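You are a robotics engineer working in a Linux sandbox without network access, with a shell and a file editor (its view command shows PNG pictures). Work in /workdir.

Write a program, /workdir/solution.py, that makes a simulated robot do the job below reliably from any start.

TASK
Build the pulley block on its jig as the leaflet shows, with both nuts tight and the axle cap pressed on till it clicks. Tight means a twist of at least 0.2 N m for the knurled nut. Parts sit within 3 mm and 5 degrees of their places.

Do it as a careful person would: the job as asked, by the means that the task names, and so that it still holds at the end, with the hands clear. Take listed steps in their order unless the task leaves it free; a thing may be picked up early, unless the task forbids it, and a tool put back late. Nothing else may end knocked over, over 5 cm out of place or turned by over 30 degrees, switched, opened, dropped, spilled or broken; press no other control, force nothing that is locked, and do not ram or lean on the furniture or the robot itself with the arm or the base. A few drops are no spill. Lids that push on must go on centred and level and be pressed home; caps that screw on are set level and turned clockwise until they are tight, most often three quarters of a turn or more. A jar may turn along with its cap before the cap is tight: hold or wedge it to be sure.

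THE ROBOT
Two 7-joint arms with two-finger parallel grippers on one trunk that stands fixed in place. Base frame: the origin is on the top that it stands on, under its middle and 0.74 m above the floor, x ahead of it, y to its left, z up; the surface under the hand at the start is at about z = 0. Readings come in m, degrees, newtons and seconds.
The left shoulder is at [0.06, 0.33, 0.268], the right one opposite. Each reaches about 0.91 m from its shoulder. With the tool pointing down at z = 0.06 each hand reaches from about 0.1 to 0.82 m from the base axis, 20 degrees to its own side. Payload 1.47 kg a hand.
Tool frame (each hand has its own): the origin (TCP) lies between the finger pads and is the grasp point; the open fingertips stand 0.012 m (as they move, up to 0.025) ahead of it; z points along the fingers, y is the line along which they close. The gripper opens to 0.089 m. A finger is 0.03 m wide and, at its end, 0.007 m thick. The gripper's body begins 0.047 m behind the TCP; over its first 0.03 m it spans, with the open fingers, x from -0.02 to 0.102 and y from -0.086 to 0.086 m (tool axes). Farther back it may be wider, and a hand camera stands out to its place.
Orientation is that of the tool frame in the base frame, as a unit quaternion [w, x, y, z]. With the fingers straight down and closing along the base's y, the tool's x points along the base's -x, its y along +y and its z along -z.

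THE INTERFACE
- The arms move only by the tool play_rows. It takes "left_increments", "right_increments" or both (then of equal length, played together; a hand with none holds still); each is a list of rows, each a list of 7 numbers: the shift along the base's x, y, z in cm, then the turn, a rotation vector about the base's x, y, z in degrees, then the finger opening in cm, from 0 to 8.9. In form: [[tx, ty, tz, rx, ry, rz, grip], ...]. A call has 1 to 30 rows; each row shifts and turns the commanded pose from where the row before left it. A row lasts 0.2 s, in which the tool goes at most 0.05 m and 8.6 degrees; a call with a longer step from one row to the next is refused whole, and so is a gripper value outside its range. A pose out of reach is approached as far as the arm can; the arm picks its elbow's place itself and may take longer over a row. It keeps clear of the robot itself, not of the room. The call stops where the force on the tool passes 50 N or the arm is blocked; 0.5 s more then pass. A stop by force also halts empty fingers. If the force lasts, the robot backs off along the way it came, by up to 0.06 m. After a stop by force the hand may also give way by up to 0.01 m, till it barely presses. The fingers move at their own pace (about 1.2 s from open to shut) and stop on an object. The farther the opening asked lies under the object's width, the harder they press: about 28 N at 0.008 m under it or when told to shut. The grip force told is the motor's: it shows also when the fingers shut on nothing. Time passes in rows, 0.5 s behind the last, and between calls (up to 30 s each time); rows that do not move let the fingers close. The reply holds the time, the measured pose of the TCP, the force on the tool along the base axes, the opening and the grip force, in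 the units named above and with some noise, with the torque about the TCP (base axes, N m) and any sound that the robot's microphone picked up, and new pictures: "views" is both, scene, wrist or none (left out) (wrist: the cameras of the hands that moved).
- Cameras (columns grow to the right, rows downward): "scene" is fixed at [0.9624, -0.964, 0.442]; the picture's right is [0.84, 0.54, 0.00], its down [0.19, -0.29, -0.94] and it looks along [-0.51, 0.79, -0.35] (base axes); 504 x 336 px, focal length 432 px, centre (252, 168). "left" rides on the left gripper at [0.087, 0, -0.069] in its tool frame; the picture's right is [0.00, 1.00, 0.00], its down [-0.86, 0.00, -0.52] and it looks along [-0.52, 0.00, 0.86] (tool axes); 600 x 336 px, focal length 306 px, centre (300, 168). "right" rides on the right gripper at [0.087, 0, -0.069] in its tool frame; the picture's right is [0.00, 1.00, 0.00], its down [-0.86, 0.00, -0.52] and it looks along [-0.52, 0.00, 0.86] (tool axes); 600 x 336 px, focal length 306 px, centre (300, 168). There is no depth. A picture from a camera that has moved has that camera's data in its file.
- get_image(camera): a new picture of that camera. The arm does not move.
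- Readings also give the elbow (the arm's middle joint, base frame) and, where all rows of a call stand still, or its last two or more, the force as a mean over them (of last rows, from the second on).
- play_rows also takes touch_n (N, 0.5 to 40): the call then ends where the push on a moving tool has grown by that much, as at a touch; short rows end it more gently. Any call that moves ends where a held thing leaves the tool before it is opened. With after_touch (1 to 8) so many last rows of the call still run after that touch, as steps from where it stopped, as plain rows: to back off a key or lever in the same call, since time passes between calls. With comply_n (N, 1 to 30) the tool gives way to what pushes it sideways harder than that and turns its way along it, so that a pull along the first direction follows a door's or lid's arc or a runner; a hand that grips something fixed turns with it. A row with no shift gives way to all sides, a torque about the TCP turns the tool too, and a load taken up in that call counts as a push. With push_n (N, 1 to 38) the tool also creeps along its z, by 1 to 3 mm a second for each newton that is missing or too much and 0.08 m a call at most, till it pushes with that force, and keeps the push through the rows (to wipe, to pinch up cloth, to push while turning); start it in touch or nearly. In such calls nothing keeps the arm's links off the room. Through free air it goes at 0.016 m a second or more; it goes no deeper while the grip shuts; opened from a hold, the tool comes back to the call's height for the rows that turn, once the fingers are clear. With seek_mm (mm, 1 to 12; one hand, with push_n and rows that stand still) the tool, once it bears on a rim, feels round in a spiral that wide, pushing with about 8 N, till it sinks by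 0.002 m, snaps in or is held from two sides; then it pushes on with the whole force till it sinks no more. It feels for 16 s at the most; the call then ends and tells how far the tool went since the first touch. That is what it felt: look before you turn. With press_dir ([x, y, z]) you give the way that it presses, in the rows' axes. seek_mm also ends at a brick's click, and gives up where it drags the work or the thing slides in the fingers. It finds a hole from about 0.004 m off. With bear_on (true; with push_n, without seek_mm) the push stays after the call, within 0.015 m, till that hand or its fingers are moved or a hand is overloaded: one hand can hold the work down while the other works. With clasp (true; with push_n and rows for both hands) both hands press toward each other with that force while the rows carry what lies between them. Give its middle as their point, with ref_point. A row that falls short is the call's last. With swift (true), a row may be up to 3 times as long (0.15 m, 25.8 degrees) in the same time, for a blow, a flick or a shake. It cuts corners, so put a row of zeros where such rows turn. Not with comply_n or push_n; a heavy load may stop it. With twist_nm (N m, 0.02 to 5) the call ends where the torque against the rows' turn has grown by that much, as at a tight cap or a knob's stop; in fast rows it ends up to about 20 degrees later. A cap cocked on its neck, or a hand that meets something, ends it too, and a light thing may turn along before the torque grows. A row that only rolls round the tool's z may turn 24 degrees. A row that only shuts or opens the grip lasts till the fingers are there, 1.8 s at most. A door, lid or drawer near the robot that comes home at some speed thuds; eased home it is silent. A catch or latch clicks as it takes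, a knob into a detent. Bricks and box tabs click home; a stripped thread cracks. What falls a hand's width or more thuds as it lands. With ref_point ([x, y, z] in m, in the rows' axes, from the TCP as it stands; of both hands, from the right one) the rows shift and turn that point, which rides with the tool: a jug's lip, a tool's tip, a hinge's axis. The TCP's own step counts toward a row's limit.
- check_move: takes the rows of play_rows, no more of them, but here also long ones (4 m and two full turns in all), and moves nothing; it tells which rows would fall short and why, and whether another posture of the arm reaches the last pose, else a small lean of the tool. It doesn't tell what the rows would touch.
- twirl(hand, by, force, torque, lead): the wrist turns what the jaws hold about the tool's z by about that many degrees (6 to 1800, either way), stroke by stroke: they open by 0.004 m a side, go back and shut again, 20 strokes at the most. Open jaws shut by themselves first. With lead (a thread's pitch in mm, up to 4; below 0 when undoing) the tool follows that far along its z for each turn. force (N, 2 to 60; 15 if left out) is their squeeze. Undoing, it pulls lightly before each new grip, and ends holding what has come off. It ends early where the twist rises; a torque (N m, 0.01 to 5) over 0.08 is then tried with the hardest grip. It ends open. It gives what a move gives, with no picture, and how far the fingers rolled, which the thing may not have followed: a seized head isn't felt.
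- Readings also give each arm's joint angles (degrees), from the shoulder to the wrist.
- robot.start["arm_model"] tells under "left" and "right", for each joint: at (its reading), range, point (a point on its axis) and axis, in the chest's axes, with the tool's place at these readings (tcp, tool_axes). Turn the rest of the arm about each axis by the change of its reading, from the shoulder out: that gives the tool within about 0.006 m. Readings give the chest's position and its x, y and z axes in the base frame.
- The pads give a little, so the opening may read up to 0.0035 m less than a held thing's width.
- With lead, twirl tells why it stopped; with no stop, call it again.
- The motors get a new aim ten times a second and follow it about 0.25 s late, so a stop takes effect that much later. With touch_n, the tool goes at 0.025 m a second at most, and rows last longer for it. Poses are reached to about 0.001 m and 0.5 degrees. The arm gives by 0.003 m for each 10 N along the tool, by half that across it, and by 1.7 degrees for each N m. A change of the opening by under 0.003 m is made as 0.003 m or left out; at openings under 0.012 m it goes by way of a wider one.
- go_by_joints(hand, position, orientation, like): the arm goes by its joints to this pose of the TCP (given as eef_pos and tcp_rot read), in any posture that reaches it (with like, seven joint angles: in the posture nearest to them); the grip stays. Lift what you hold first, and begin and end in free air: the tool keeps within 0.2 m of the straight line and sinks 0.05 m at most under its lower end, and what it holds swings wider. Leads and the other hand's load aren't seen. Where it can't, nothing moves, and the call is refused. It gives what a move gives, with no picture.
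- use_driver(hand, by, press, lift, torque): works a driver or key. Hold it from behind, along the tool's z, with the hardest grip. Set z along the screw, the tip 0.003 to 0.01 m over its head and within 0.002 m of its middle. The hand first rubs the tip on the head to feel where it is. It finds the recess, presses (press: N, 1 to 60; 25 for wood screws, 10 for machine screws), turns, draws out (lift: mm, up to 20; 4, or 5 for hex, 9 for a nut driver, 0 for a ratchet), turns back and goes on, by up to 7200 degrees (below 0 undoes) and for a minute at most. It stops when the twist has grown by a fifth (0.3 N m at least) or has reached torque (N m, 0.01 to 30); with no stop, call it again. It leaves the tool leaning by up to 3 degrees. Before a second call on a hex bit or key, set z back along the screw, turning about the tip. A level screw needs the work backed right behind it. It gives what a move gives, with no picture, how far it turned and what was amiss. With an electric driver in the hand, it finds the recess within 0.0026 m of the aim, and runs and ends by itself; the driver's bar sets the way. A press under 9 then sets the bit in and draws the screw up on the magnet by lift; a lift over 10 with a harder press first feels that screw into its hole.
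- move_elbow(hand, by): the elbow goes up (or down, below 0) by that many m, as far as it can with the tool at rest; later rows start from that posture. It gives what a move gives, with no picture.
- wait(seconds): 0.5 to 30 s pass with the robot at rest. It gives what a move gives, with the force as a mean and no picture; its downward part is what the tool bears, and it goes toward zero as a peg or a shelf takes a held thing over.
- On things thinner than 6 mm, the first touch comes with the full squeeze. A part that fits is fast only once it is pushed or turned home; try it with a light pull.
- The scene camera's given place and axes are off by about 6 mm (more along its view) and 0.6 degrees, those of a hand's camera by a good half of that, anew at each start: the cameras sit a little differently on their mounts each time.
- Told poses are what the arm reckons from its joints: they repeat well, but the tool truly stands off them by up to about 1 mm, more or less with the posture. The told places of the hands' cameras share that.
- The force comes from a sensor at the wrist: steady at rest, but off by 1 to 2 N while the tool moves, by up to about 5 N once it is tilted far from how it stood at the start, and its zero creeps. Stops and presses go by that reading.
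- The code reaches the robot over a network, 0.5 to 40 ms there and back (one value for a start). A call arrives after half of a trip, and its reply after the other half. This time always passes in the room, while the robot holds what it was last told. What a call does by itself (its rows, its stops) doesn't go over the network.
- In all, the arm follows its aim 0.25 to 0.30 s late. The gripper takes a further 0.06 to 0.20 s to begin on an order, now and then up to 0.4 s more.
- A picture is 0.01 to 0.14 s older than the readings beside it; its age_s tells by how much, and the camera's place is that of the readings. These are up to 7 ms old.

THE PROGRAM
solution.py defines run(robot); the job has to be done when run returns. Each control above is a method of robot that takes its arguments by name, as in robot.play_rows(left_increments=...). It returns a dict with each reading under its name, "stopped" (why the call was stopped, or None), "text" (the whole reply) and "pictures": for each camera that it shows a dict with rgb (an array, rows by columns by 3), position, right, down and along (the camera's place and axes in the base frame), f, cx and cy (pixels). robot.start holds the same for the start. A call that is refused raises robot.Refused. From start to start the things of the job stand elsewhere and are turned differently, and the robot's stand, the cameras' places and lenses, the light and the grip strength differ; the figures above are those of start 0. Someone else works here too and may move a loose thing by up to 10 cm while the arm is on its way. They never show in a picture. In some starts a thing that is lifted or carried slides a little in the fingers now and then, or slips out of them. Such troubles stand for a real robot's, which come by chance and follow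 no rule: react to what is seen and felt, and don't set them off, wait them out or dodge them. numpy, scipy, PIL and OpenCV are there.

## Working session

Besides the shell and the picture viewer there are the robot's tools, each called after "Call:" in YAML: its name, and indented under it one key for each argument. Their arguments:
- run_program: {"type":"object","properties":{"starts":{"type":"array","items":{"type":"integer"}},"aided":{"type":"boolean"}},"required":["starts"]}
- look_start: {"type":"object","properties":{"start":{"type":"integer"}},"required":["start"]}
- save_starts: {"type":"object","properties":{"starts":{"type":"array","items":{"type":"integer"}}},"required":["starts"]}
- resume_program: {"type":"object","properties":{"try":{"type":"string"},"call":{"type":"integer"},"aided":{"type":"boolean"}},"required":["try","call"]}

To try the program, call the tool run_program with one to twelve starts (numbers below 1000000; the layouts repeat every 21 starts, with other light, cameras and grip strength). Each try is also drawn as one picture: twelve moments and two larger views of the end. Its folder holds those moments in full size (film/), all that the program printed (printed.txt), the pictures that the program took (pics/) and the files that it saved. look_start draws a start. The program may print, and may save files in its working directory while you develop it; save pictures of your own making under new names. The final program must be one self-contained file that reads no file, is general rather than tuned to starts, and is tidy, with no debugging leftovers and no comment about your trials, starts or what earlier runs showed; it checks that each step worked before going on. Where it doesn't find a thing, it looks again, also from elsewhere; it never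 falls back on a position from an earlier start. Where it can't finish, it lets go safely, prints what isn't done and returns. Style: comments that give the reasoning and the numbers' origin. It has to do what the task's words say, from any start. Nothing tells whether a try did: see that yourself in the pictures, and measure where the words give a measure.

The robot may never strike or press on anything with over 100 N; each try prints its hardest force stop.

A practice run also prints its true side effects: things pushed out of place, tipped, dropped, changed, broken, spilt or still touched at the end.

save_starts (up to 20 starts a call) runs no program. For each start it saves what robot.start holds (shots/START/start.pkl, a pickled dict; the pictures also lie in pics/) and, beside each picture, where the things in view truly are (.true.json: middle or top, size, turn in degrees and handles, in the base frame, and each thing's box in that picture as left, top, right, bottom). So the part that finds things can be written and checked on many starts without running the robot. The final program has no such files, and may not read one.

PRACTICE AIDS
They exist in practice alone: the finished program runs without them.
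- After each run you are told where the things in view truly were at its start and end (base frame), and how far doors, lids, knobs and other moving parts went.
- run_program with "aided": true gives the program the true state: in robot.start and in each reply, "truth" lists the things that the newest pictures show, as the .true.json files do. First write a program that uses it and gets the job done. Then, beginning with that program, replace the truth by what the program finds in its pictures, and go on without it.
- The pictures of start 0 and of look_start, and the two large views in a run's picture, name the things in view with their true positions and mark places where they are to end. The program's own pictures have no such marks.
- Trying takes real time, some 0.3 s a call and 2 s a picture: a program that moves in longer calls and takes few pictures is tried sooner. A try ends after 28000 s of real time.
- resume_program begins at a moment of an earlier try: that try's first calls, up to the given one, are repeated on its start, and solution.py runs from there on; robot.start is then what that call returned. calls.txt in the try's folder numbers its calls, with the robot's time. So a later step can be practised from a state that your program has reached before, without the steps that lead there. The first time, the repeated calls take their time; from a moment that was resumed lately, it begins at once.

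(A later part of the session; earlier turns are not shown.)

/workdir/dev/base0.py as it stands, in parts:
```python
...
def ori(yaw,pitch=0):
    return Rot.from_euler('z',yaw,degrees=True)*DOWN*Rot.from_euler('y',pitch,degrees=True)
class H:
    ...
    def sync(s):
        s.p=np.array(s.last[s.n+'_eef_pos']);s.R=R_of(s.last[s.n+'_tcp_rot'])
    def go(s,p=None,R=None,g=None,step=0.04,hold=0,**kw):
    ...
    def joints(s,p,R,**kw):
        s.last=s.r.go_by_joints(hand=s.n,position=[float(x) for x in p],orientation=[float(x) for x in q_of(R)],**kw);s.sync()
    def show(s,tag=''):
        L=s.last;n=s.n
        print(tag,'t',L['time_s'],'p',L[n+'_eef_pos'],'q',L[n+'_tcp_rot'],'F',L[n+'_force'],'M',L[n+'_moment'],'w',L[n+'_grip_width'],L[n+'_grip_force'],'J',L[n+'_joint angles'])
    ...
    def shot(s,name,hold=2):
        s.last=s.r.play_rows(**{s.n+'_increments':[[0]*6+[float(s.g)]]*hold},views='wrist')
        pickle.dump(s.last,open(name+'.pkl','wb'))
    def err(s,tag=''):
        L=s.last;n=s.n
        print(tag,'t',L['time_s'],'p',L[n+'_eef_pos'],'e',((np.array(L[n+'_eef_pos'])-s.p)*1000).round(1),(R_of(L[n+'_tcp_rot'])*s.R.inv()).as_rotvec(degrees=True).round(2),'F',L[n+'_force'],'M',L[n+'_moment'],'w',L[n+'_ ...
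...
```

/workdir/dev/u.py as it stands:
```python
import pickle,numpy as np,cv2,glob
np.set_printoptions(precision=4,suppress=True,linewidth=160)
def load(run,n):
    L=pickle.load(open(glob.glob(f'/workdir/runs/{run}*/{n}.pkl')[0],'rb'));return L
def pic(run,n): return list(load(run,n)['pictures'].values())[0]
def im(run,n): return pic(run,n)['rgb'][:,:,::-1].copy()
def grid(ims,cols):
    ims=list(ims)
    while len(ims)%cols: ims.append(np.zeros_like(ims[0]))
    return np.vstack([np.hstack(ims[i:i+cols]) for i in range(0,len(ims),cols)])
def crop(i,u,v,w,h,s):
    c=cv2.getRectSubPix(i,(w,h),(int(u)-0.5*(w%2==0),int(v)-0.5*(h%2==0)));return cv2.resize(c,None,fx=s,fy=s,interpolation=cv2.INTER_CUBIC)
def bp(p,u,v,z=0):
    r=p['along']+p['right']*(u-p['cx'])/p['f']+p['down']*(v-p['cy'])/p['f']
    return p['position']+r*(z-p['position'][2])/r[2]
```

```bash
cd /workdir; ls runs; sed -n '1,8p;49,62p' runs/005*/printed.txt
```

```text
003_start0
004_start0
005_start0
moved t 5.9 p [0.48, -0.0492, 0.1494] e [ 0.   0.8 -0.6] [-0.16 -0.32  0.08] F [0.2, -0.1, -0.1] M [0.02, 0.0, 0.01] w 0.0888 0.0 
  held t 6.9 p [0.4792, -0.0494, 0.1495] e [-0.8  0.6 -0.5] [ 0.   -0.32  0.32] F [-0.1, 0.1, -0.2] M [-0.03, -0.02, 0.0] w 0.0888 0.1 
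moved t 7.8 p [0.4198, -0.0294, 0.1494] e [-0.2  0.6 -0.6] [-0.08 -0.41  0.32] F [-0.4, 0.1, -0.1] M [-0.02, -0.04, 0.01] w 0.0888 0.0 
  held t 8.8 p [0.4197, -0.0292, 0.1493] e [-0.3  0.8 -0.7] [ 0.   -0.32  0.32] F [0.1, 0.1, -0.2] M [-0.01, 0.01, 0.01] w 0.0888 0.2 
moved t 9.9 p [0.5403, -0.0296, 0.1494] e [ 0.3  0.4 -0.6] [-0.08 -0.08  0.32] F [0.1, 0.0, -0.1] M [-0.01, -0.01, 0.0] w 0.0888 0.0 
  held t 10.9 p [0.5395, -0.0294, 0.1493] e [-0.5  0.6 -0.7] [ 0.   -0.32  0.32] F [-0.1, -0.3, 0.0] M [0.04, -0.03, -0.01] w 0.0888 0.1 
moved t 12.1 p [0.4795, -0.0097, 0.2193] e [-0.5  0.3 -0.7] [ 0.08 -0.24 -0.08] F [0.2, 0.0, -0.4] M [-0.01, 0.03, 0.0] w 0.0888 0.0 
  held t 13.0 p [0.4798, -0.0093, 0.2193] e [-0.2  0.7 -0.7] [ 0.   -0.16 -0.08] F [0.1, -0.1, 0.0] M [0.01, 0.01, 0.0] w 0.0888 0.0 
STOP stopped in row 19 (left hand): the arm was blocked (upper arm on something outside); the commanded pose is now the measured one
 t 75.7 p [0.5007, 0.4522, 0.0702] e [-0.3 -0.8  0.2] [-0.17 -0.19  0.  ] F [0.0, 0.0, 0.1] M [0.01, 0.0, 0.0] w 0.0339 0.0 
small t 76.5 p [0.5015, 0.4531, 0.0703] e [ 0.2 -0.2  0.3] [-0.17 -0.19  0.  ] F [-0.2, -0.2, -0.1] M [0.02, -0.03, 0.0] w 0.0339 0.0 
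small t 77.2 p [0.5015, 0.4532, 0.0704] e [-0.1 -0.4  0.4] [-0.17 -0.19  0.  ] F [-0.2, -0.2, -0.1] M [0.04, -0.04, 0.0] w 0.0339 0.0 
small t 78.0 p [0.5015, 0.4533, 0.0704] e [ 0.2 -0.   0.4] [-0.17 -0.19  0.  ] F [-0.2, -0.2, 0.0] M [0.03, -0.04, -0.01] w 0.0339 0.0 
small t 78.8 p [0.5015, 0.4534, 0.0704] e [0.5 0.4 0.4] [-0.17 -0.19  0.  ] F [0.0, 0.0, -0.2] M [0.0, 0.0, -0.01] w 0.0339 0.0 
STOP stopped in row 2 (left hand): the arm was blocked (upper arm on something outside); the commanded pose is now the measured one
 t 81.6 p [0.5028, 0.4521, 0.0426] e [0.  0.1 0. ] [0. 0. 0.] F [-0.5, 0.1, -0.3] M [-0.01, -0.09, 0.0] w 0.0339 0.0 
shut t 83.0 p [0.5028, 0.4521, 0.0426] e [0.  0.1 0. ] [0. 0. 0.] F [-0.5, -0.2, -0.1] M [0.03, -0.07, 0.0] w 0.0 23.1 
 t 83.9 p [0.5028, 0.4521, 0.0426] e [0.  0.1 0. ] [0. 0. 0.] F [-0.4, -0.1, -0.2] M [0.01, -0.06, 0.0] w 0.0 22.9 
 t 85.6 p [0.5011, 0.4535, 0.0698] e [ 0.1  0.5 -0.2] [ 0.11  0.04 -0.  ] F [-0.1, 0.0, -0.3] M [0.0, -0.02, -0.01] w 0.0 22.7 
STOP stopped in row 5 (left hand): the arm was blocked (upper arm on something outside); the commanded pose is now the measured one
 t 89.0 p [0.4963, 0.3245, 0.151] e [ 0.1 -0.1 -0.2] [-0.11 -0.05 -0.11] F [-0.1, 0.2, -0.1] M [-0.03, -0.02, 0.0] w 0.0 22.9 
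STOP stopped in row 1 (left hand): the arm was blocked (upper arm on something outside); the commanded pose is now the measured one
```

```bash
cd /workdir/dev; python3 - <<'E'
from u import *
from scipy.spatial.transform import Rotation as Rot
for h in('right','left'):
  for n in [f'cal_{h}_{k:02d}' for k in range(12)]+(['b_look','b_pre','b_at','b_over'] if h=='left' else []):
    L=load('005',n);p=L['pictures'][h];q=L[h+'_tcp_rot'];R=Rot.from_quat([*q[1:],q[0]])
    print(n[-7:],L[h+'_eef_pos'],L[h+'_joint angles'],L[h+'_elbow'],(R.inv().apply(p['position']-L[h+'_eef_pos'])*1000).round(1),R.inv().apply(p['along'])[:2],R.inv().apply(p['right'])[0].round(4))
E
sed -n '25,48p' ../runs/005*/printed.txt | cut -c1-90
```

```text
ight_00 [0.4792, -0.0494, 0.1495] [80.4, 17.2, -49.7, 116.0, 16.0, 53.6, -67.9] [0.119, -0.219, 0.5378] [ 87.    0.7 -68.7] [-0.5173 -0.0016] -0.0028
ight_01 [0.4197, -0.0292, 0.1493] [88.6, 8.0, -49.7, 124.4, 7.6, 50.5, -56.0] [0.102, -0.2571, 0.553] [ 86.7   0.2 -69. ] [-0.5174 -0.0013] -0.0025
ight_02 [0.5395, -0.0294, 0.1493] [69.8, 29.5, -44.7, 100.1, 23.4, 59.9, -73.5] [0.156, -0.1771, 0.505] [ 86.4   0.7 -68.9] [-0.5173 -0.0015] -0.0026
ight_03 [0.4798, -0.0093, 0.2193] [82.1, 16.9, -50.0, 104.0, 14.1, 65.5, -62.5] [0.1161, -0.2191, 0.5388] [ 86.4   0.4 -68.8] [-0.5163 -0.0011] -0.0012
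ight_04 [0.4794, -0.0487, 0.1499] [92.7, 25.2, -65.0, 114.6, 27.4, 57.6, 14.3] [0.101, -0.1831, 0.5241] [ 86.9   0.2 -68.9] [-0.5159 -0.0023] -0.0024
ight_05 [0.4996, 0.0115, 0.1495] [84.9, 33.7, -57.0, 101.4, 31.8, 62.8, 16.9] [0.1202, -0.1479, 0.496] [ 87.    0.5 -68.8] [-0.5158 -0.0023] -0.0026
ight_06 [0.4994, -0.1085, 0.1498] [88.5, 22.0, -66.7, 117.9, 24.7, 55.9, 8.8] [0.1111, -0.202, 0.532] [ 86.7   0.3 -68.9] [-0.5159 -0.0019] -0.0026
ight_07 [0.5195, -0.0487, 0.2203] [85.0, 26.3, -64.1, 100.1, 25.2, 69.9, 14.1] [0.1202, -0.1839, 0.521] [ 87.    0.5 -68.7] [-0.516  -0.0021] -0.0023
ight_08 [0.4802, -0.0485, 0.1502] [101.2, 40.6, -79.7, 112.9, 44.4, 66.3, 93.1] [0.0719, -0.1261, 0.4839] [ 87.   -0.1 -68.8] [-0.5179 -0.0026] -0.002
ight_09 [0.5399, -0.0689, 0.1503] [86.1, 43.5, -72.7, 102.9, 44.8, 68.8, 89.5] [0.1238, -0.121, 0.4699] [ 86.8  -0.5 -68.5] [-0.5177 -0.0004] -0.002
ight_10 [0.42, -0.0686, 0.1498] [119.6, 37.8, -92.2, 126.5, 43.3, 63.2, 93.8] [0.018, -0.1489, 0.501] [ 87.3  -0.4 -68.7] [-0.5177 -0.0023] -0.002
ight_11 [0.48, -0.0887, 0.2203] [107.1, 34.7, -91.4, 112.2, 36.6, 72.8, 92.8] [0.062, -0.1561, 0.51] [ 86.9  -0.4 -68.9] [-0.5175 -0.0028] -0.0021
left_00 [0.4801, -0.0501, 0.1495] [51.4, 22.9, -10.8, 100.6, 5.2, 56.8, -51.4] [0.1681, 0.21, 0.518] [ 86.5  -0.6 -69.3] [-0.516  -0.0013] -0.0024
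left_01 [0.5396, -0.07, 0.1491] [47.3, 34.3, -10.1, 82.9, 6.5, 63.2, -54.0] [0.2078, 0.183, 0.481] [ 86.3  -0.6 -69.7] [-0.5162 -0.0013] -0.0025
left_02 [0.4202, -0.0698, 0.1493] [55.0, 17.5, -7.8, 108.1, 3.1, 54.3, -44.2] [0.145, 0.2211, 0.5321] [ 86.3  -0.8 -69.5] [-0.5164 -0.0006] -0.002
left_03 [0.4796, -0.0896, 0.2194] [53.7, 24.7, -11.1, 86.1, 5.1, 69.5, -48.2] [0.168, 0.1991, 0.513] [ 86.5  -0.5 -69.4] [-0.5163 -0.0011] -0.0025
left_04 [0.48, -0.0504, 0.1501] [64.1, 24.6, -25.3, 100.2, 11.8, 57.8, 34.6] [0.152, 0.1911, 0.5147] [ 87.4  -0.4 -69.3] [-0.5177 -0.0001] -0.0014
left_05 [0.5, 0.0093, 0.1495] [60.2, 20.4, -26.8, 106.3, 10.8, 55.6, 28.7] [0.153, 0.215, 0.526] [ 87.2  -0.5 -69.5] [-0.5176 -0.0016] -0.0018
left_06 [0.5, -0.1105, 0.1494] [61.0, 35.4, -21.4, 83.2, 13.4, 63.9, 37.3] [0.1779, 0.1559, 0.479] [ 87.8  -0.1 -69.2] [-0.5175 -0.0018] -0.0019
left_07 [0.5199, -0.0502, 0.2196] [59.4, 27.2, -25.5, 84.7, 11.9, 70.7, 32.4] [0.1688, 0.19, 0.5069] [ 87.6  -0.1 -69.5] [-0.5177 -0.0002] -0.0015
left_08 [0.4809, -0.0507, 0.15] [75.1, 28.2, -39.1, 99.4, 20.3, 59.8, 118.7] [0.137, 0.1699, 0.5069] [ 87.1   0.7 -69.2] [-0.5169 -0.0012] -0.0024
left_09 [0.4208, -0.0308, 0.1495] [83.6, 16.5, -41.4, 114.4, 13.6, 54.0, 125.1] [0.108, 0.2139, 0.538] [ 87.    0.7 -69.3] [-0.5169 -0.0013] -0.0024
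left_10 [0.5402, -0.0305, 0.1497] [67.0, 35.2, -39.1, 89.5, 23.9, 64.1, 112.2] [0.1699, 0.157, 0.484] [ 86.9   1.1 -69.6] [-0.517  -0.0015] -0.0028
left_11 [0.4808, -0.0103, 0.2199] [77.1, 18.6, -43.7, 100.2, 14.0, 66.8, 119.1] [0.124, 0.2118, 0.5341] [ 86.9   0.9 -69.4] [-0.5168 -0.0013] -0.0026
b_look [0.5011, 0.5023, 0.0708] [50.6, 75.4, -90.6, 120.5, 78.0, 84.3, 155.2] [0.28, 0.144, 0.343] [ 85.8  -0.4 -69.2] [-0.5181  0.0001] -0.0028
b_pre [0.5007, 0.4522, 0.0702] [59.1, 75.8, -91.5, 124.2, 78.5, 84.5, 159.8] [0.2512, 0.1141, 0.341] [ 85.7  -0.4 -69.3] [-0.5175 -0.0012] -0.0026
b_at [0.5028, 0.4521, 0.0426] [58.0, 72.7, -85.9, 124.3, 79.1, 78.4, 159.9] [0.253, 0.1199, 0.3511] [ 86.   -0.5 -69.3] [-0.5182 -0.0007] -0.0027
b_over [0.4963, 0.3245, 0.151] [78.7, 74.5, -104.3, 125.6, 71.6, 93.4, 175.2] [0.1649, 0.066, 0.359] [ 86.1  -0.5 -69.2] [-0.5173  0.0001] -0.0007
moved t 39.3 p [0.4806, -0.0508, 0.1497] e [ 0.6 -0.8 -0.3] [-0.16  0.    0.  ] F [0.3, -0
  held t 40.2 p [0.4801, -0.0501, 0.1495] e [ 0.1 -0.1 -0.5] [-0.16  0.    0.  ] F [0.1, -
moved t 41.2 p [0.5398, -0.0704, 0.1492] e [-0.2 -0.4 -0.8] [-0.24  0.08 -0.16] F [-0.1, -
  held t 42.1 p [0.5396, -0.07, 0.1491] e [-0.4  0.  -0.9] [-0.16  0.    0.  ] F [-0.3, -0
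moved t 43.3 p [0.4201, -0.0694, 0.1497] e [ 0.1  0.6 -0.3] [-0.32 -0.16  0.16] F [-0.5, 0
  held t 44.2 p [0.4202, -0.0698, 0.1493] e [ 0.2  0.2 -0.7] [-0.16  0.    0.  ] F [-0.1, 
moved t 45.4 p [0.4796, -0.0894, 0.2188] e [-0.4  0.6 -1.2] [-0.24  0.08  0.  ] F [-0.5, -
  held t 46.4 p [0.4796, -0.0896, 0.2194] e [-0.4  0.4 -0.6] [-0.16  0.    0.  ] F [-0.4, 
moved t 49.3 p [0.4792, -0.0506, 0.1497] e [-0.8 -0.6 -0.3] [ 0.11 -0.11  0.34] F [0.0, -0
  held t 50.3 p [0.48, -0.0504, 0.1501] e [ 0.  -0.4  0.1] [ 0.23 -0.23  0.11] F [0.0, 0.1
moved t 51.2 p [0.4999, 0.0092, 0.1496] e [-0.1 -0.8 -0.4] [ 0.11 -0.23  0.  ] F [-0.3, -0
  held t 52.2 p [0.5, 0.0093, 0.1495] e [ 0.  -0.7 -0.5] [-0.   -0.23  0.  ] F [-0.4, -0.2
moved t 53.3 p [0.5004, -0.1107, 0.1492] e [ 0.4 -0.7 -0.8] [ 0.23 -0.23  0.11] F [0.0, -0
  held t 54.3 p [0.5, -0.1105, 0.1494] e [ 0.  -0.5 -0.6] [-0.   -0.23  0.  ] F [-0.1, 0.2
moved t 55.6 p [0.5198, -0.0499, 0.2201] e [-0.2  0.1  0.1] [-0.   -0.23  0.  ] F [-0.2, 0
  held t 56.5 p [0.5199, -0.0502, 0.2196] e [-0.1 -0.2 -0.4] [ 0.11 -0.23  0.  ] F [0.0, 0
moved t 59.5 p [0.4808, -0.0503, 0.1505] e [ 0.8 -0.3  0.5] [0.   0.16 0.  ] F [0.1, -0.2,
  held t 60.5 p [0.4809, -0.0507, 0.15] e [ 0.9 -0.7  0. ] [ 0.    0.16 -0.16] F [0.2, 0.0
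moved t 61.6 p [0.4207, -0.0308, 0.1496] e [ 0.7 -0.8 -0.4] [-0.08  0.08 -0.16] F [-0.2, 0
  held t 62.5 p [0.4208, -0.0308, 0.1495] e [ 0.8 -0.8 -0.5] [ 0.    0.16 -0.16] F [-0.1, 
moved t 63.9 p [0.5401, -0.0314, 0.15] e [ 0.1 -1.4  0. ] [ 0.    0.32 -0.32] F [-0.4, -0.
  held t 64.8 p [0.5402, -0.0305, 0.1497] e [ 0.2 -0.5 -0.3] [ 0.    0.16 -0.16] F [-0.1, 
moved t 66.0 p [0.4806, -0.0101, 0.2196] e [ 0.6 -0.1 -0.4] [-0.08  0.08 -0.16] F [-0.3, 0
  held t 67.0 p [0.4808, -0.0103, 0.2199] e [ 0.8 -0.3 -0.1] [ 0.    0.16 -0.16] F [-0.2, 
```

```bash
cd /workdir/dev; cat > fk.py <<'E'
from u import *
from scipy.spatial.transform import Rotation as Rot
S=pickle.load(open('/workdir/shots/0/start.pkl','rb'))
def fk(h,q,S=S):
    m=S['arm_model'][h];R=np.eye(3);t=np.zeros(3);pts=[];axs=[]
    for a,p,ax,qq in zip(m['at'],m['point'],m['axis'],q):
        p=np.array(p);pts.append(R@p+t);axs.append(R@ax)
        r=Rot.from_rotvec(np.array(ax)*(qq-a),degrees=True).as_matrix()
        t=t+R@(p-r@p);R=R@r
    return np.array(pts),np.array(axs),R@m['tcp']+t,R@np.array(m['tool_axes']).T
if __name__=='__main__':
  for h in('left','right'):
    p,a,t,R=fk(h,[0]*7);print(np.c_[p,a],t,R)
E
python3 fk.py; python3 - <<'E'
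from u import *
cv2.imwrite('../view/a.png',grid([cv2.resize(im('005',f'cal_left_{k:02d}'),None,fx=1.5,fy=1.5,interpolation=cv2.INTER_CUBIC) for k in (0,1,4,7)],2))
E
```

```text
[[ 0.06    0.33    0.      0.      0.     -1.    ]
 [ 0.06    0.33    0.     -0.      1.      0.    ]
 [ 0.06    0.33    0.293   0.0001 -0.     -1.    ]
 [ 0.1125  0.33    0.293  -0.      1.      0.    ]
 [ 0.0349  0.33    0.6356  0.0001  0.0001 -1.    ]
 [ 0.0349  0.33    0.6356  0.      1.      0.0001]
 [-0.041   0.33    0.7327  0.      0.0001 -1.    ]] [-0.041   0.33    0.8825] [[-1.     -0.0001 -0.    ]
 [ 0.0001 -1.     -0.0001]
 [-0.     -0.0001  1.    ]]
[[ 0.06   -0.33    0.      0.      0.      1.    ]
 [ 0.06   -0.33    0.      0.0001  1.      0.    ]
 [ 0.06   -0.33    0.293   0.     -0.      1.    ]
 [ 0.1125 -0.33    0.293   0.0001  1.      0.    ]
 [ 0.0349 -0.33    0.6355 -0.      0.      1.    ]
 [ 0.0349 -0.33    0.6355  0.0001  1.      0.    ]
 [-0.0411 -0.33    0.7326  0.0002 -0.      1.    ]] [-0.0411 -0.33    0.8824] [[-1.     -0.0001  0.0002]
 [ 0.0001 -1.     -0.    ]
 [ 0.0002 -0.      1.    ]]
```

View /workdir/view/a.png

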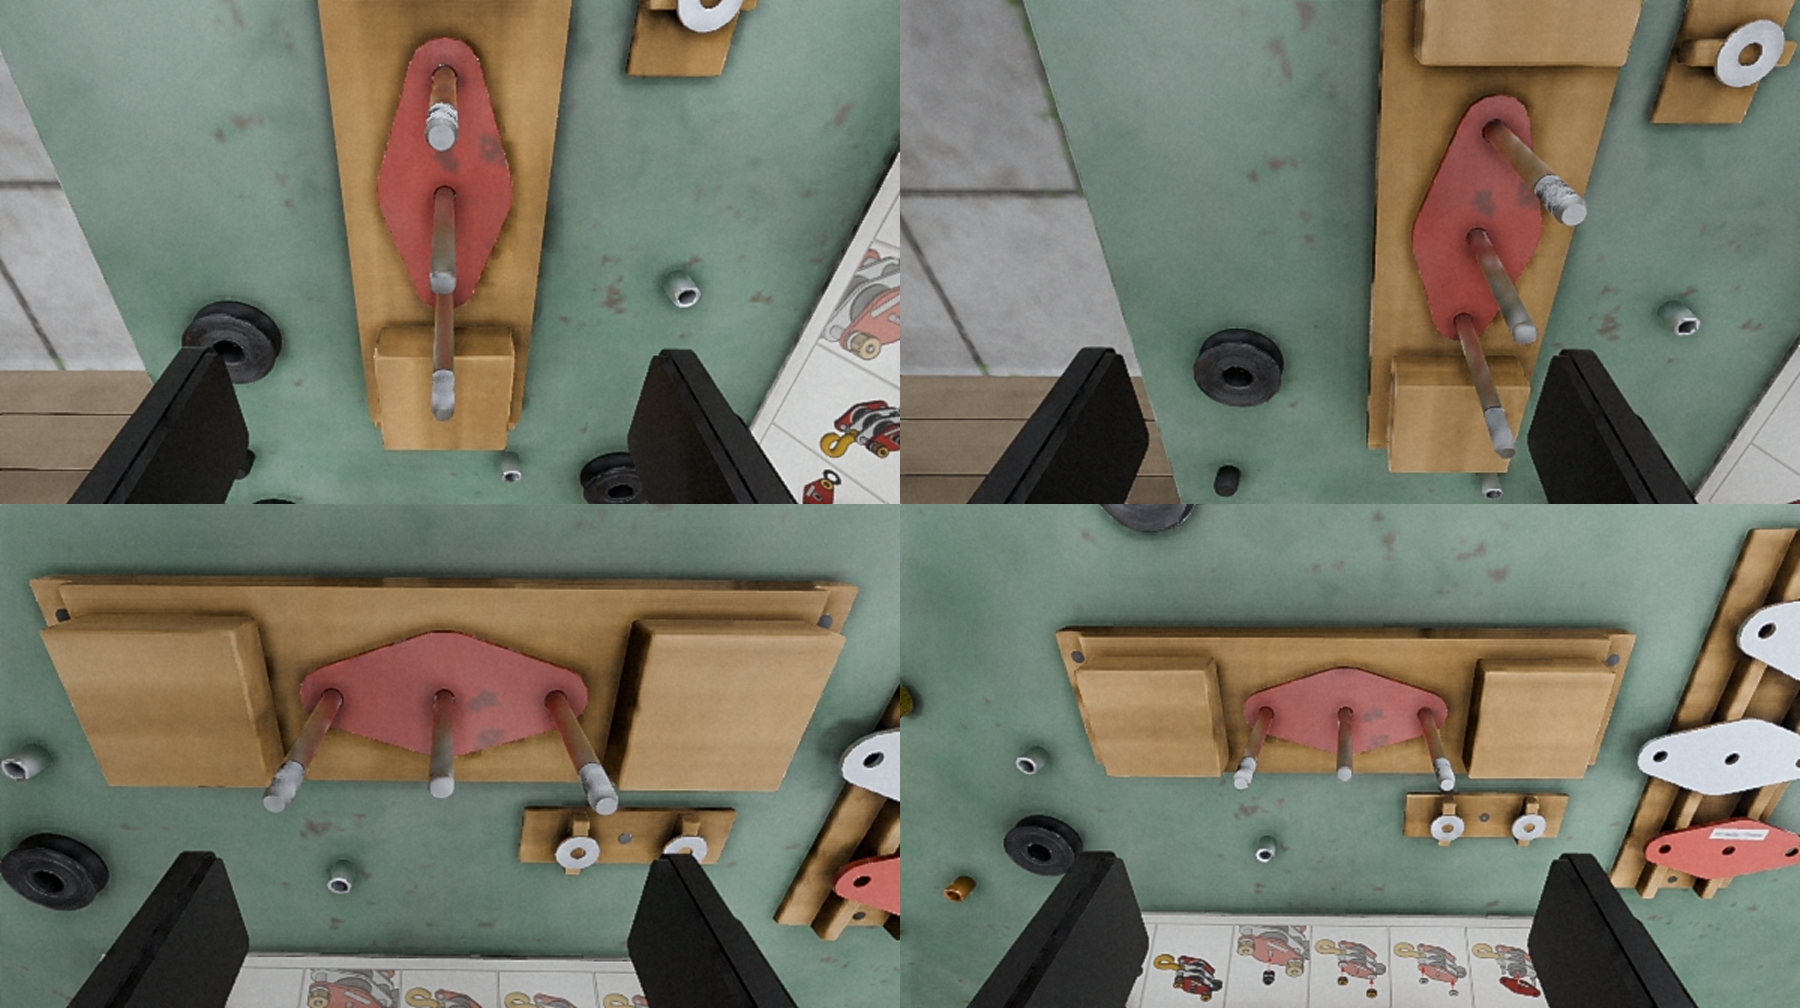

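```bash
cd /workdir/dev; cat > ef.py <<'E'
from u import *
from scipy.optimize import least_squares
from scipy.spatial.transform import Rotation as Rot
from scipy.ndimage import map_coordinates
class Cam:
    def __init__(s,p,x=np.zeros(7),pos=None):
        A=np.c_[p['right'],p['down'],p['along']]
        s.o=(p['position'] if pos is None else pos)+A@x[:3]/1000;s.A=A@Rot.from_rotvec(x[3:6],degrees=True).as_matrix();s.f=p['f']*(1+x[6]/100);s.c=np.array([p['cx']-.5,p['cy']-.5])
    def proj(s,P):
        q=(P-s.o)@s.A;return q[...,:2]/q[...,2:]*s.f+s.c
    def bp(s,uv,z):
        r=np.r_[(np.array(uv)-s.c)/s.f,1]@s.A.T;return s.o+r*(z-s.o[2])/r[2]
def feat(rgb):
    lab=cv2.cvtColor(rgb.astype(np.float32)/255,cv2.COLOR_RGB2Lab);return cv2.GaussianBlur(lab*np.float32([1,1.5,1.5]),(0,0),0.6)
def search(F,uv,n,reach):
    s=np.arange(-reach-0.5,reach+0.51,0.25);t=np.c_[-n[:,1],n[:,0]]
    pr=0
    for k in(-1,0,1):
        q=(uv+k*t)[:,None]+s[None,:,None]*n[:,None]
        pr=pr+cv2.remap(F,q[...,0].astype(np.float32),q[...,1].astype(np.float32),cv2.INTER_CUBIC,borderMode=cv2.BORDER_REPLICATE)/3
    g=np.linalg.norm(pr[:,4:]-pr[:,:-4],axis=2);s=s[2:-2]
    i=g.argmax(1);ok=(i>0)&(i<len(s)-1);i=i.clip(1,len(s)-2);r=np.arange(len(i))
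    a,b,c=g[r,i-1],g[r,i],g[r,i+1]
    d=s[i]+0.25*0.5*(a-c)/np.minimum(a-2*b+c,-1e-6)
    ok&=(uv[:,0]>3)&(uv[:,0]<596)&(uv[:,1]>3)&(uv[:,1]<332)&(b>2)
    return np.where(ok,d,0),b,ok
def circ(c,r,z,n=40,a0=0,a1=2*np.pi):
    a=np.linspace(a0,a1,n,endpoint=False)+(a1-a0)/n/2
    return np.c_[c[0]+r*np.cos(a),c[1]+r*np.sin(a),np.full(n,z)],np.c_[-np.sin(a),np.cos(a),0*a]
def line(a,b,n):
    a=np.array(a,float);b=np.array(b,float);t=(np.arange(n)+.5)/n
    return a+t[:,None]*(b-a),np.tile((b-a)/np.linalg.norm(b-a),(n,1))
def cat(L): return np.vstack([l[0] for l in L]),np.vstack([l[1] for l in L])
def plate(z,S=.048,r=.013,R=.029):
    a=np.arccos((R-r)/S);L=[circ((S,0),r,z,10,-a,a),circ((-S,0),r,z,10,np.pi-a,np.pi+a),circ((0,0),R,z,6,a,np.pi-a),circ((0,0),R,z,6,np.pi+a,2*np.pi-a)]
    for sx in(1,-1):
        for sy in(1,-1):
            e=[(sx*(S+r*np.cos(a)),sy*r*np.sin(a),z),(sx*R*np.cos(a),sy*R*np.sin(a),z)]
            L.append(line(*e[::sx*sy],14))
    return cat(L)
def place(m,x,y,yaw):
    R=Rot.from_euler('z',yaw,degrees=True).as_matrix();return m[0]@R.T+[x,y,0],m[1]@R.T
def fit(Fs,fun,x0,reaches=(8,4,2,1.5,1.5),prior=None,fs=.3):
    x=np.array(x0,float)
    for reach in reaches:
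        T=[]
        for F,(cam,(P,t)) in zip(Fs,fun(x)):
            uv=cam.proj(P);d=cam.proj(P+t*1e-4)-uv;d/=np.linalg.norm(d,axis=1)[:,None];n=np.c_[-d[:,1],d[:,0]]
            o,b,ok=search(F,uv,n,reach);T.append((uv+n*o[:,None],n,ok))
        def res(x):
            r=[(((cam.proj(P)-q)*n).sum(1))[ok] for (cam,(P,t)),(q,n,ok) in zip(fun(x),T)]
            return np.concatenate(r+([prior(x)] if prior else []))
        r=least_squares(res,x,loss='cauchy',f_scale=max(fs,reach/5),diff_step=None,x_scale='jac');x=r.x
    return x,r,T
def draw(rgb,cam,m,T=None,s=4,pad=10):
    uv=cam.proj(m[0]);lo=np.maximum(uv.min(0).astype(int)-pad,0);hi=uv.max(0).astype(int)+pad
    I=cv2.resize(rgb[lo[1]:hi[1],lo[0]:hi[0],::-1],None,fx=s,fy=s,interpolation=cv2.INTER_CUBIC)
    for p in uv: cv2.circle(I,tuple(np.round(((p-lo+.5)*s-.5)).astype(int).tolist()),1,(255,0,0),-1)
    if T is not None:
        for p in T[0][T[2]]: cv2.circle(I,tuple(np.round(((p-lo+.5)*s-.5)).astype(int).tolist()),1,(0,255,0),-1)
    return I
def pad(ims):
    h=max(i.shape[0] for i in ims);w=max(i.shape[1] for i in ims)
    return [cv2.copyMakeBorder(i,0,h-i.shape[0],0,w-i.shape[1],0) for i in ims]
E
cat > t.py <<'E'
from ef import *
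p=pic('004','plate0');F=feat(p['rgb']);cam=Cam(p)
def fun(x):
    m=cat([plate(.021,x[3]/1e3,x[4]/1e3,x[5]/1e3)]+[circ((k*x[6]/1e3,0),x[7+abs(k)]/1e3,.021,16) for k in(-1,0,1)])
    return [(cam,place(m,x[0]/1e3,x[1]/1e3,x[2]))]
x0=np.array([444,-303,88,48,13,29,48,4.5,4.5])
x,r,T=fit([F],fun,x0,prior=lambda x:(x-x0)[3:]*.3);print(x,np.median(abs(r.fun)))
ims=[draw(p['rgb'],*fun(x)[0],T[0],s=5)]
def pin(cam,c,top,r,z0=.03,ch=0.001):
    d=np.array(c[:2])-cam.o[:2];D=np.linalg.norm(d);a=np.arctan2(d[1],d[0]);b=np.arccos(-r/D)
    e=lambda s,z:(c[0]+r*np.cos(a+s*b),c[1]+r*np.sin(a+s*b),z)
    return cat([line(e(-1,z0),e(-1,top-.003),20),line(e(1,top-.003),e(1,z0),20),circ(c,r-ch,top,10,a-1,a+1)])
for h in('left','right'):
  Ls=[load('005',f'cal_{h}_{k:02d}') for k in range(12)];Ps=[L['pictures'][h] for L in Ls];Fs=[feat(p['rgb']) for p in Ps]
  M=np.array([[0,1,0],[-.856,0,-.517],[-.517,0,.856]]).T
  for mode in(0,1):
    pos=[None if mode==0 else L[h+'_eef_pos']+np.c_[p['right'],p['down'],p['along']]@M.T@[.0868,0,-.069] for L,p in zip(Ls,Ps)]
    def fun(x):
        out=[];pl=place(plate(.022,*x[10:13]/1e3),x[7]/1e3,x[8]/1e3,x[9]);ax=np.array([np.cos(np.radians(x[9])),np.sin(np.radians(x[9]))])
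        for p,o in zip(Ps,pos):
            cam=Cam(p,x[:7],o)
            out.append((cam,cat([pl]+[pin(cam,x[7:9]/1e3+ax*k*x[13]/1e3,x[14+abs(k)]/1e3,x[16]/1e3) for k in(-1,0,1)])))
        return out
    x0=np.r_[np.zeros(7),480,-50,90,48,13,29,48,91,104,4]
    x,r,T=fit(Fs,fun,x0,reaches=(8,4),prior=lambda x:np.tile((x-x0)[[6,10,11,12,13,14,15,16]],30))
    x,r,T=fit(Fs,fun,x,reaches=(4,2,1.5,1.5))
    print(h,mode,x.round(2),np.median(abs(r.fun)).round(3),r.cost)
  ims.append(draw(Ps[1]['rgb'],*fun(x)[1],T[1],s=5))
cv2.imwrite('../view/a.png',grid(pad(ims),3))
E
python3 t.py
```

```text
[ 443.9461 -302.8987   87.8554   45.5299   13.4958   27.7829   45.9342    4.2101    4.2468] 0.10534105348485757
left 0 [  2.26  -2.38  16.98   0.16   0.17  -0.34  -0.19 480.42 -49.88  89.96  47.5   14.15  28.98  48.05  90.    97.78   3.99] 0.213 80.38987692807528
left 1 [  1.95  -1.93  16.73   0.2    0.22  -0.26  -0.1  479.76 -50.17  89.91  47.38  14.18  28.96  47.99  89.95  97.76   3.98] 0.214 79.40974499448863
right 0 [  1.21  -0.14  -2.91  -0.01   0.18  -0.13  -0.49 480.46 -50.21  90.02  47.68  14.06  29.01  48.05  90.1   97.85   3.98] 0.2 73.11098822856928
right 1 [  1.27  -0.09  -3.05  -0.     0.12  -0.12  -0.23 480.02 -49.95  89.98  47.61  14.04  28.99  48.02  90.11  97.85   3.97] 0.204 76.67726382515293
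```

View /workdir/view/a.png

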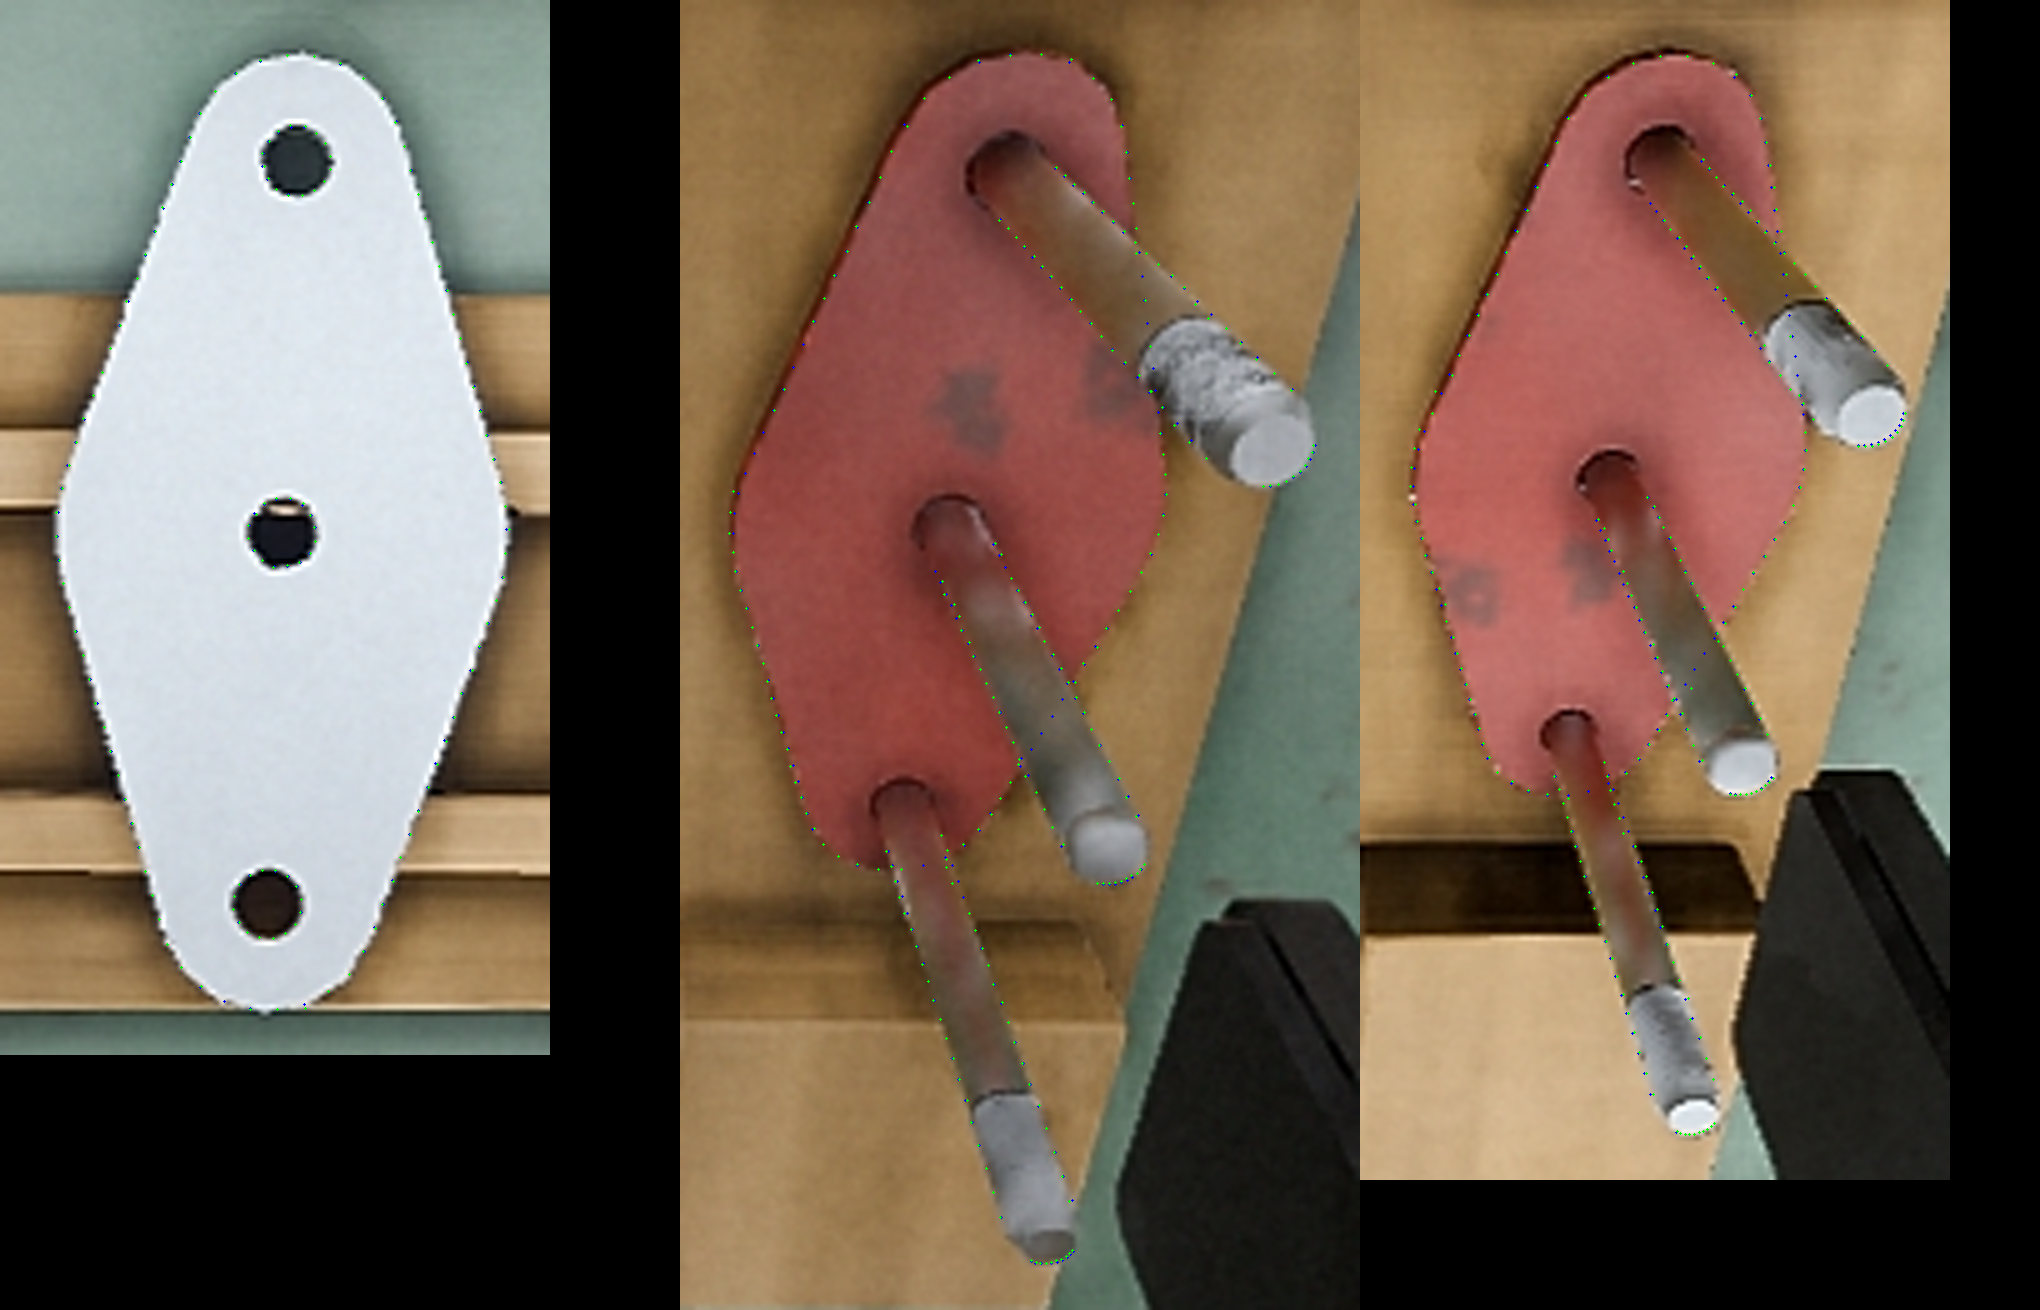

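```bash
cd /workdir; cat >> dev/base0.py <<'E'
def posture(n,p,yaw):
    sg=1 if n=='left' else -1
    dx,dy=p[0]-0.06,p[1]-0.33*sg;az=np.degrees(np.arctan2(dy,dx))
    wr,wz=np.hypot(dx,dy)-0.076,p[2]+0.247-0.268;a,b=0.29767,0.35128;D=np.hypot(wr,wz);g=np.degrees(np.arctan2(wr,wz))
    j2=g-np.degrees(np.arccos((a*a+D*D-b*b)/(2*a*D)))-10.16
    j24=g+np.degrees(np.arccos((b*b+D*D-a*a)/(2*b*D)))+12.76
    return [float(x) for x in(-sg*az,j2,0,j24-j2,0,180-j24,(sg*(yaw-az))%360-180)]
def fly(h,p,yaw):
    h.joints(p,ori(yaw),like=posture(h.n,p,yaw));h.p=np.array(p,float);h.R=ori(yaw)
    if h.last['stopped']:print('STOP',h.last['stopped']);h.sync()
E
cat dev/base0.py - > solution.py <<'E'
def run(robot):
    L=H(robot,'left');Rr=H(robot,'right')
    fly(Rr,[0.3,-0.55,0.25],-180);Rr.show();print(posture('right',[0.3,-0.55,0.25],-180))
    R=ori(90)
    b=np.array([0.501,0.453,0])
    fly(L,b+[0,0,0.15],90);L.show();L.err();L.go(g=3.4);L.err()
    L.go(b+[0,0,0.07]-R.apply([0.05,0,0]));L.shot('b_look')
    L.go(b+[0,0,0.07]);L.shot('b_pre');L.err()
    L.go(b+[0,0,0.029]);L.shot('b_at');L.err()
    L.go(g=0);L.err('shut');L.shot('b_shut');L.err()
    L.go(b+[0,0,0.07]);L.shot('b_up');L.err()
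    L.go(b+[0,0,0.15]);P=np.array([0.48,-0.05,0])
    fly(L,P+[0,0,0.15],90);L.shot('b_over');L.err();L.show()
    for dx,dy in ((0,0),(1,0),(-1,0),(0,1),(0,-1),(2,0),(-2,0),(0,2),(0,-2),(3,0),(-3,0),(0,3),(0,-3)):
        q=P+[dx/1000,dy/1000,0]
        L.go(q+[0,0,0.129],R,hold=1);L.err(f'off {dx} {dy}')
        L.go(q+[0,0,0.114],step=0.001,touch_n=4);L.err('   down')
        L.go([*L.p[:2],0.129],step=0.005)
    L.shot('b_after')
    L.go(P+[0,0,0.129],R,hold=1)
    L.go(P+[0,0,0.045],step=0.004,touch_n=6);L.err('   down');L.shot('b_down')
    L.go(g=2.4);L.go([*L.p[:2],0.15]);L.shot('b_done')
    fly(L,[0.5,0.4,0.15],90)
    for g in (0,1.4,2.4,3.4,5.2,5.8,7,8.9):
        L.go([0.5,0.4,0.032],g=g,hold=4);L.go([0.5,0.4,0.005],step=0.001,touch_n=3);L.err(f'table {g}');L.go([0.5,0.4,0.032])
E
```

```text
(no output)
```

Call:
run_program:
  starts: [0]
  aided: true

```text
start 0: the program ran to its end; ended at 142 s after 87 calls; force stops 0; side effects: none; picture: runs/006_start0/film.png
truly, at the start (base frame, m): bronze bush middle [0.501, 0.453, 0.008], turned 101.0 degrees; iron sheave middle [0.603, 0.053, 0.007], turned -113.0 degrees; steel spacer middle [0.354, 0.012, 0.008], turned -101.0 degrees; steel spacer middle [0.578, 0.339, 0.008], turned -153.0 degrees; divider plate middle [0.526, -0.336, 0.02], turned 85.0 degrees; bronze bush middle [0.308, 0.271, 0.008], turned 117.0 degrees; iron sheave middle [0.615, 0.245, 0.007], turned 108.0 degrees; load hook middle [0.553, -0.521, 0.008], turned -58.0 degrees; rope eye middle [0.357, -0.572, 0.008], turned 78.0 degrees; divider plate middle [0.445, -0.305, 0.02], turned 88.0 degrees; iron sheave middle [0.354, 0.186, 0.007], turned -162.0 degrees; steel spacer middle [0.387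, 0.399, 0.008], turned -156.0 degrees; steel spacer middle [0.434, 0.166, 0.008], turned -85.0 degrees; outer cheek middle [0.366, -0.336, 0.02], turned 88.0 degrees; flat washer middle [0.383, -0.185, 0.016], turned 90.0 degrees; flat washer middle [0.382, -0.125, 0.016], turned 89.0 degrees
truly, at the end (base frame, m): bronze bush middle [0.481, -0.05, 0.036], turned 114.0 degrees; iron sheave middle [0.603, 0.053, 0.007], turned -113.0 degrees; steel spacer middle [0.354, 0.012, 0.008], turned -101.0 degrees; divider plate middle [0.526, -0.336, 0.02], turned 85.0 degrees; iron sheave middle [0.615, 0.245, 0.007], turned 108.0 degrees; load hook middle [0.553, -0.521, 0.008], turned -58.0 degrees; rope eye middle [0.357, -0.572, 0.008], turned 78.0 degrees; divider plate middle [0.445, -0.305, 0.02], turned 88.0 degrees; iron sheave middle [0.354, 0.186, 0.007], turned -162.0 degrees; outer cheek middle [0.366, -0.336, 0.02], turned 88.0 degrees; flat washer middle [0.383, -0.185, 0.016], turned 90.0 degrees; flat washer middle [0.382, -0.125, 0.016], turned 89.0 degrees; knurled nut middle [0.48, 0.245, 0.007], turned 111.0 degrees; knurled nut middle [0.479, 0.317, 0.007], turned -138.0 degrees; axle cap middle [0.626, 0.165, 0.008], turned -43.0 degrees
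ommanded pose now lies on the row's line, as far along as the tool got
   down t 89.8 p [0.4802, -0.0499, 0.0569] e [0. 0. 0.] [0. 0. 0.] F [-0.1, 0.3, 0.5] M [-0.02, -0.01, 0.01] w 0.0147 27.8 
STOP stopped in row 11 (left hand): the force on the tool changed by as much as was asked; the commanded pose now lies on the row's line, as far along as the tool got
table 0 t 100.3 p [0.5002, 0.3999, 0.0241] e [0. 0. 0.] [0. 0. 0.] F [0.1, 0.0, -0.1] M [-0.01, 0.02, 0.0] w 0.0 21.6 
STOP stopped in row 9 (left hand): the force on the tool changed by as much as was asked; the commanded pose now lies on the row's line, as far along as the tool got
table 1.4 t 105.4 p [0.5003, 0.3998, 0.025] e [0. 0. 0.] [0. 0. 0.] F [-0.2, 0.0, 0.5] M [0.0, 0.0, 0.0] w 0.0141 0.4 
STOP stopped in row 9 (left hand): the force on the tool changed by as much as was asked; the commanded pose now lies on the row's line, as far along as the tool got
table 2.4 t 110.2 p [0.4991, 0.4004, 0.0251] e [0. 0. 0.] [0. 0. 0.] F [-0.4, 0.0, 0.3] M [0.0, -0.06, 0.0] w 0.024 0.1 
STOP stopped in row 10 (left hand): the force on the tool changed by as much as was asked; the commanded pose now lies on the row's line, as far along as the tool got
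table 3.4 t 115.4 p [0.5009, 0.4001, 0.0246] e [0. 0. 0.] [0. 0. 0.] F [-0.4, 0.1, 0.6] M [-0.01, -0.07, 0.0] w 0.0339 0.1 
STOP stopped in row 12 (left hand): the force on the tool changed by as much as was asked; the commanded pose now lies on the row's line, as far along as the tool got
table 5.2 t 121.0 p [0.5, 0.3995, 0.0224] e [0. 0. 0.] [0. 0. 0.] F [-0.5, -0.2, 0.5] M [0.01, -0.02, 0.01] w 0.052 0.2 
STOP stopped in row 13 (left hand): the force on the tool changed by as much as was asked; the commanded pose now lies on the row's line, as far along as the tool got
table 5.8 t 126.7 p [0.4999, 0.4005, 0.0213] e [0. 0. 0.] [0. 0. 0.] F [-0.2, 0.0, 0.8] M [0.0, -0.04, 0.0] w 0.0579 0.1 
STOP stopped in row 16 (left hand): the force on the tool changed by as much as was asked; the commanded pose now lies on the row's line, as far along as the tool got
table 7 t 133.2 p [0.4999, 0.3996, 0.0186] e [0. 0. 0.] [0. 0. 0.] F [-0.3, -0.1, 0.7] M [-0.01, -0.02, 0.0] w 0.0701 0.4 
STOP stopped in row 22 (left hand): the force on the tool changed by as much as was asked; the commanded pose now lies on the row's line, as far along as the tool got
table 8.9 t 140.9 p [0.5, 0.4003, 0.0123] e [0. 0. 0.] [0. 0. 0.] F [-0.5, 0.1, 0.3] M [-0.02, -0.06, 0.01] w 0.0888 0.1
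```

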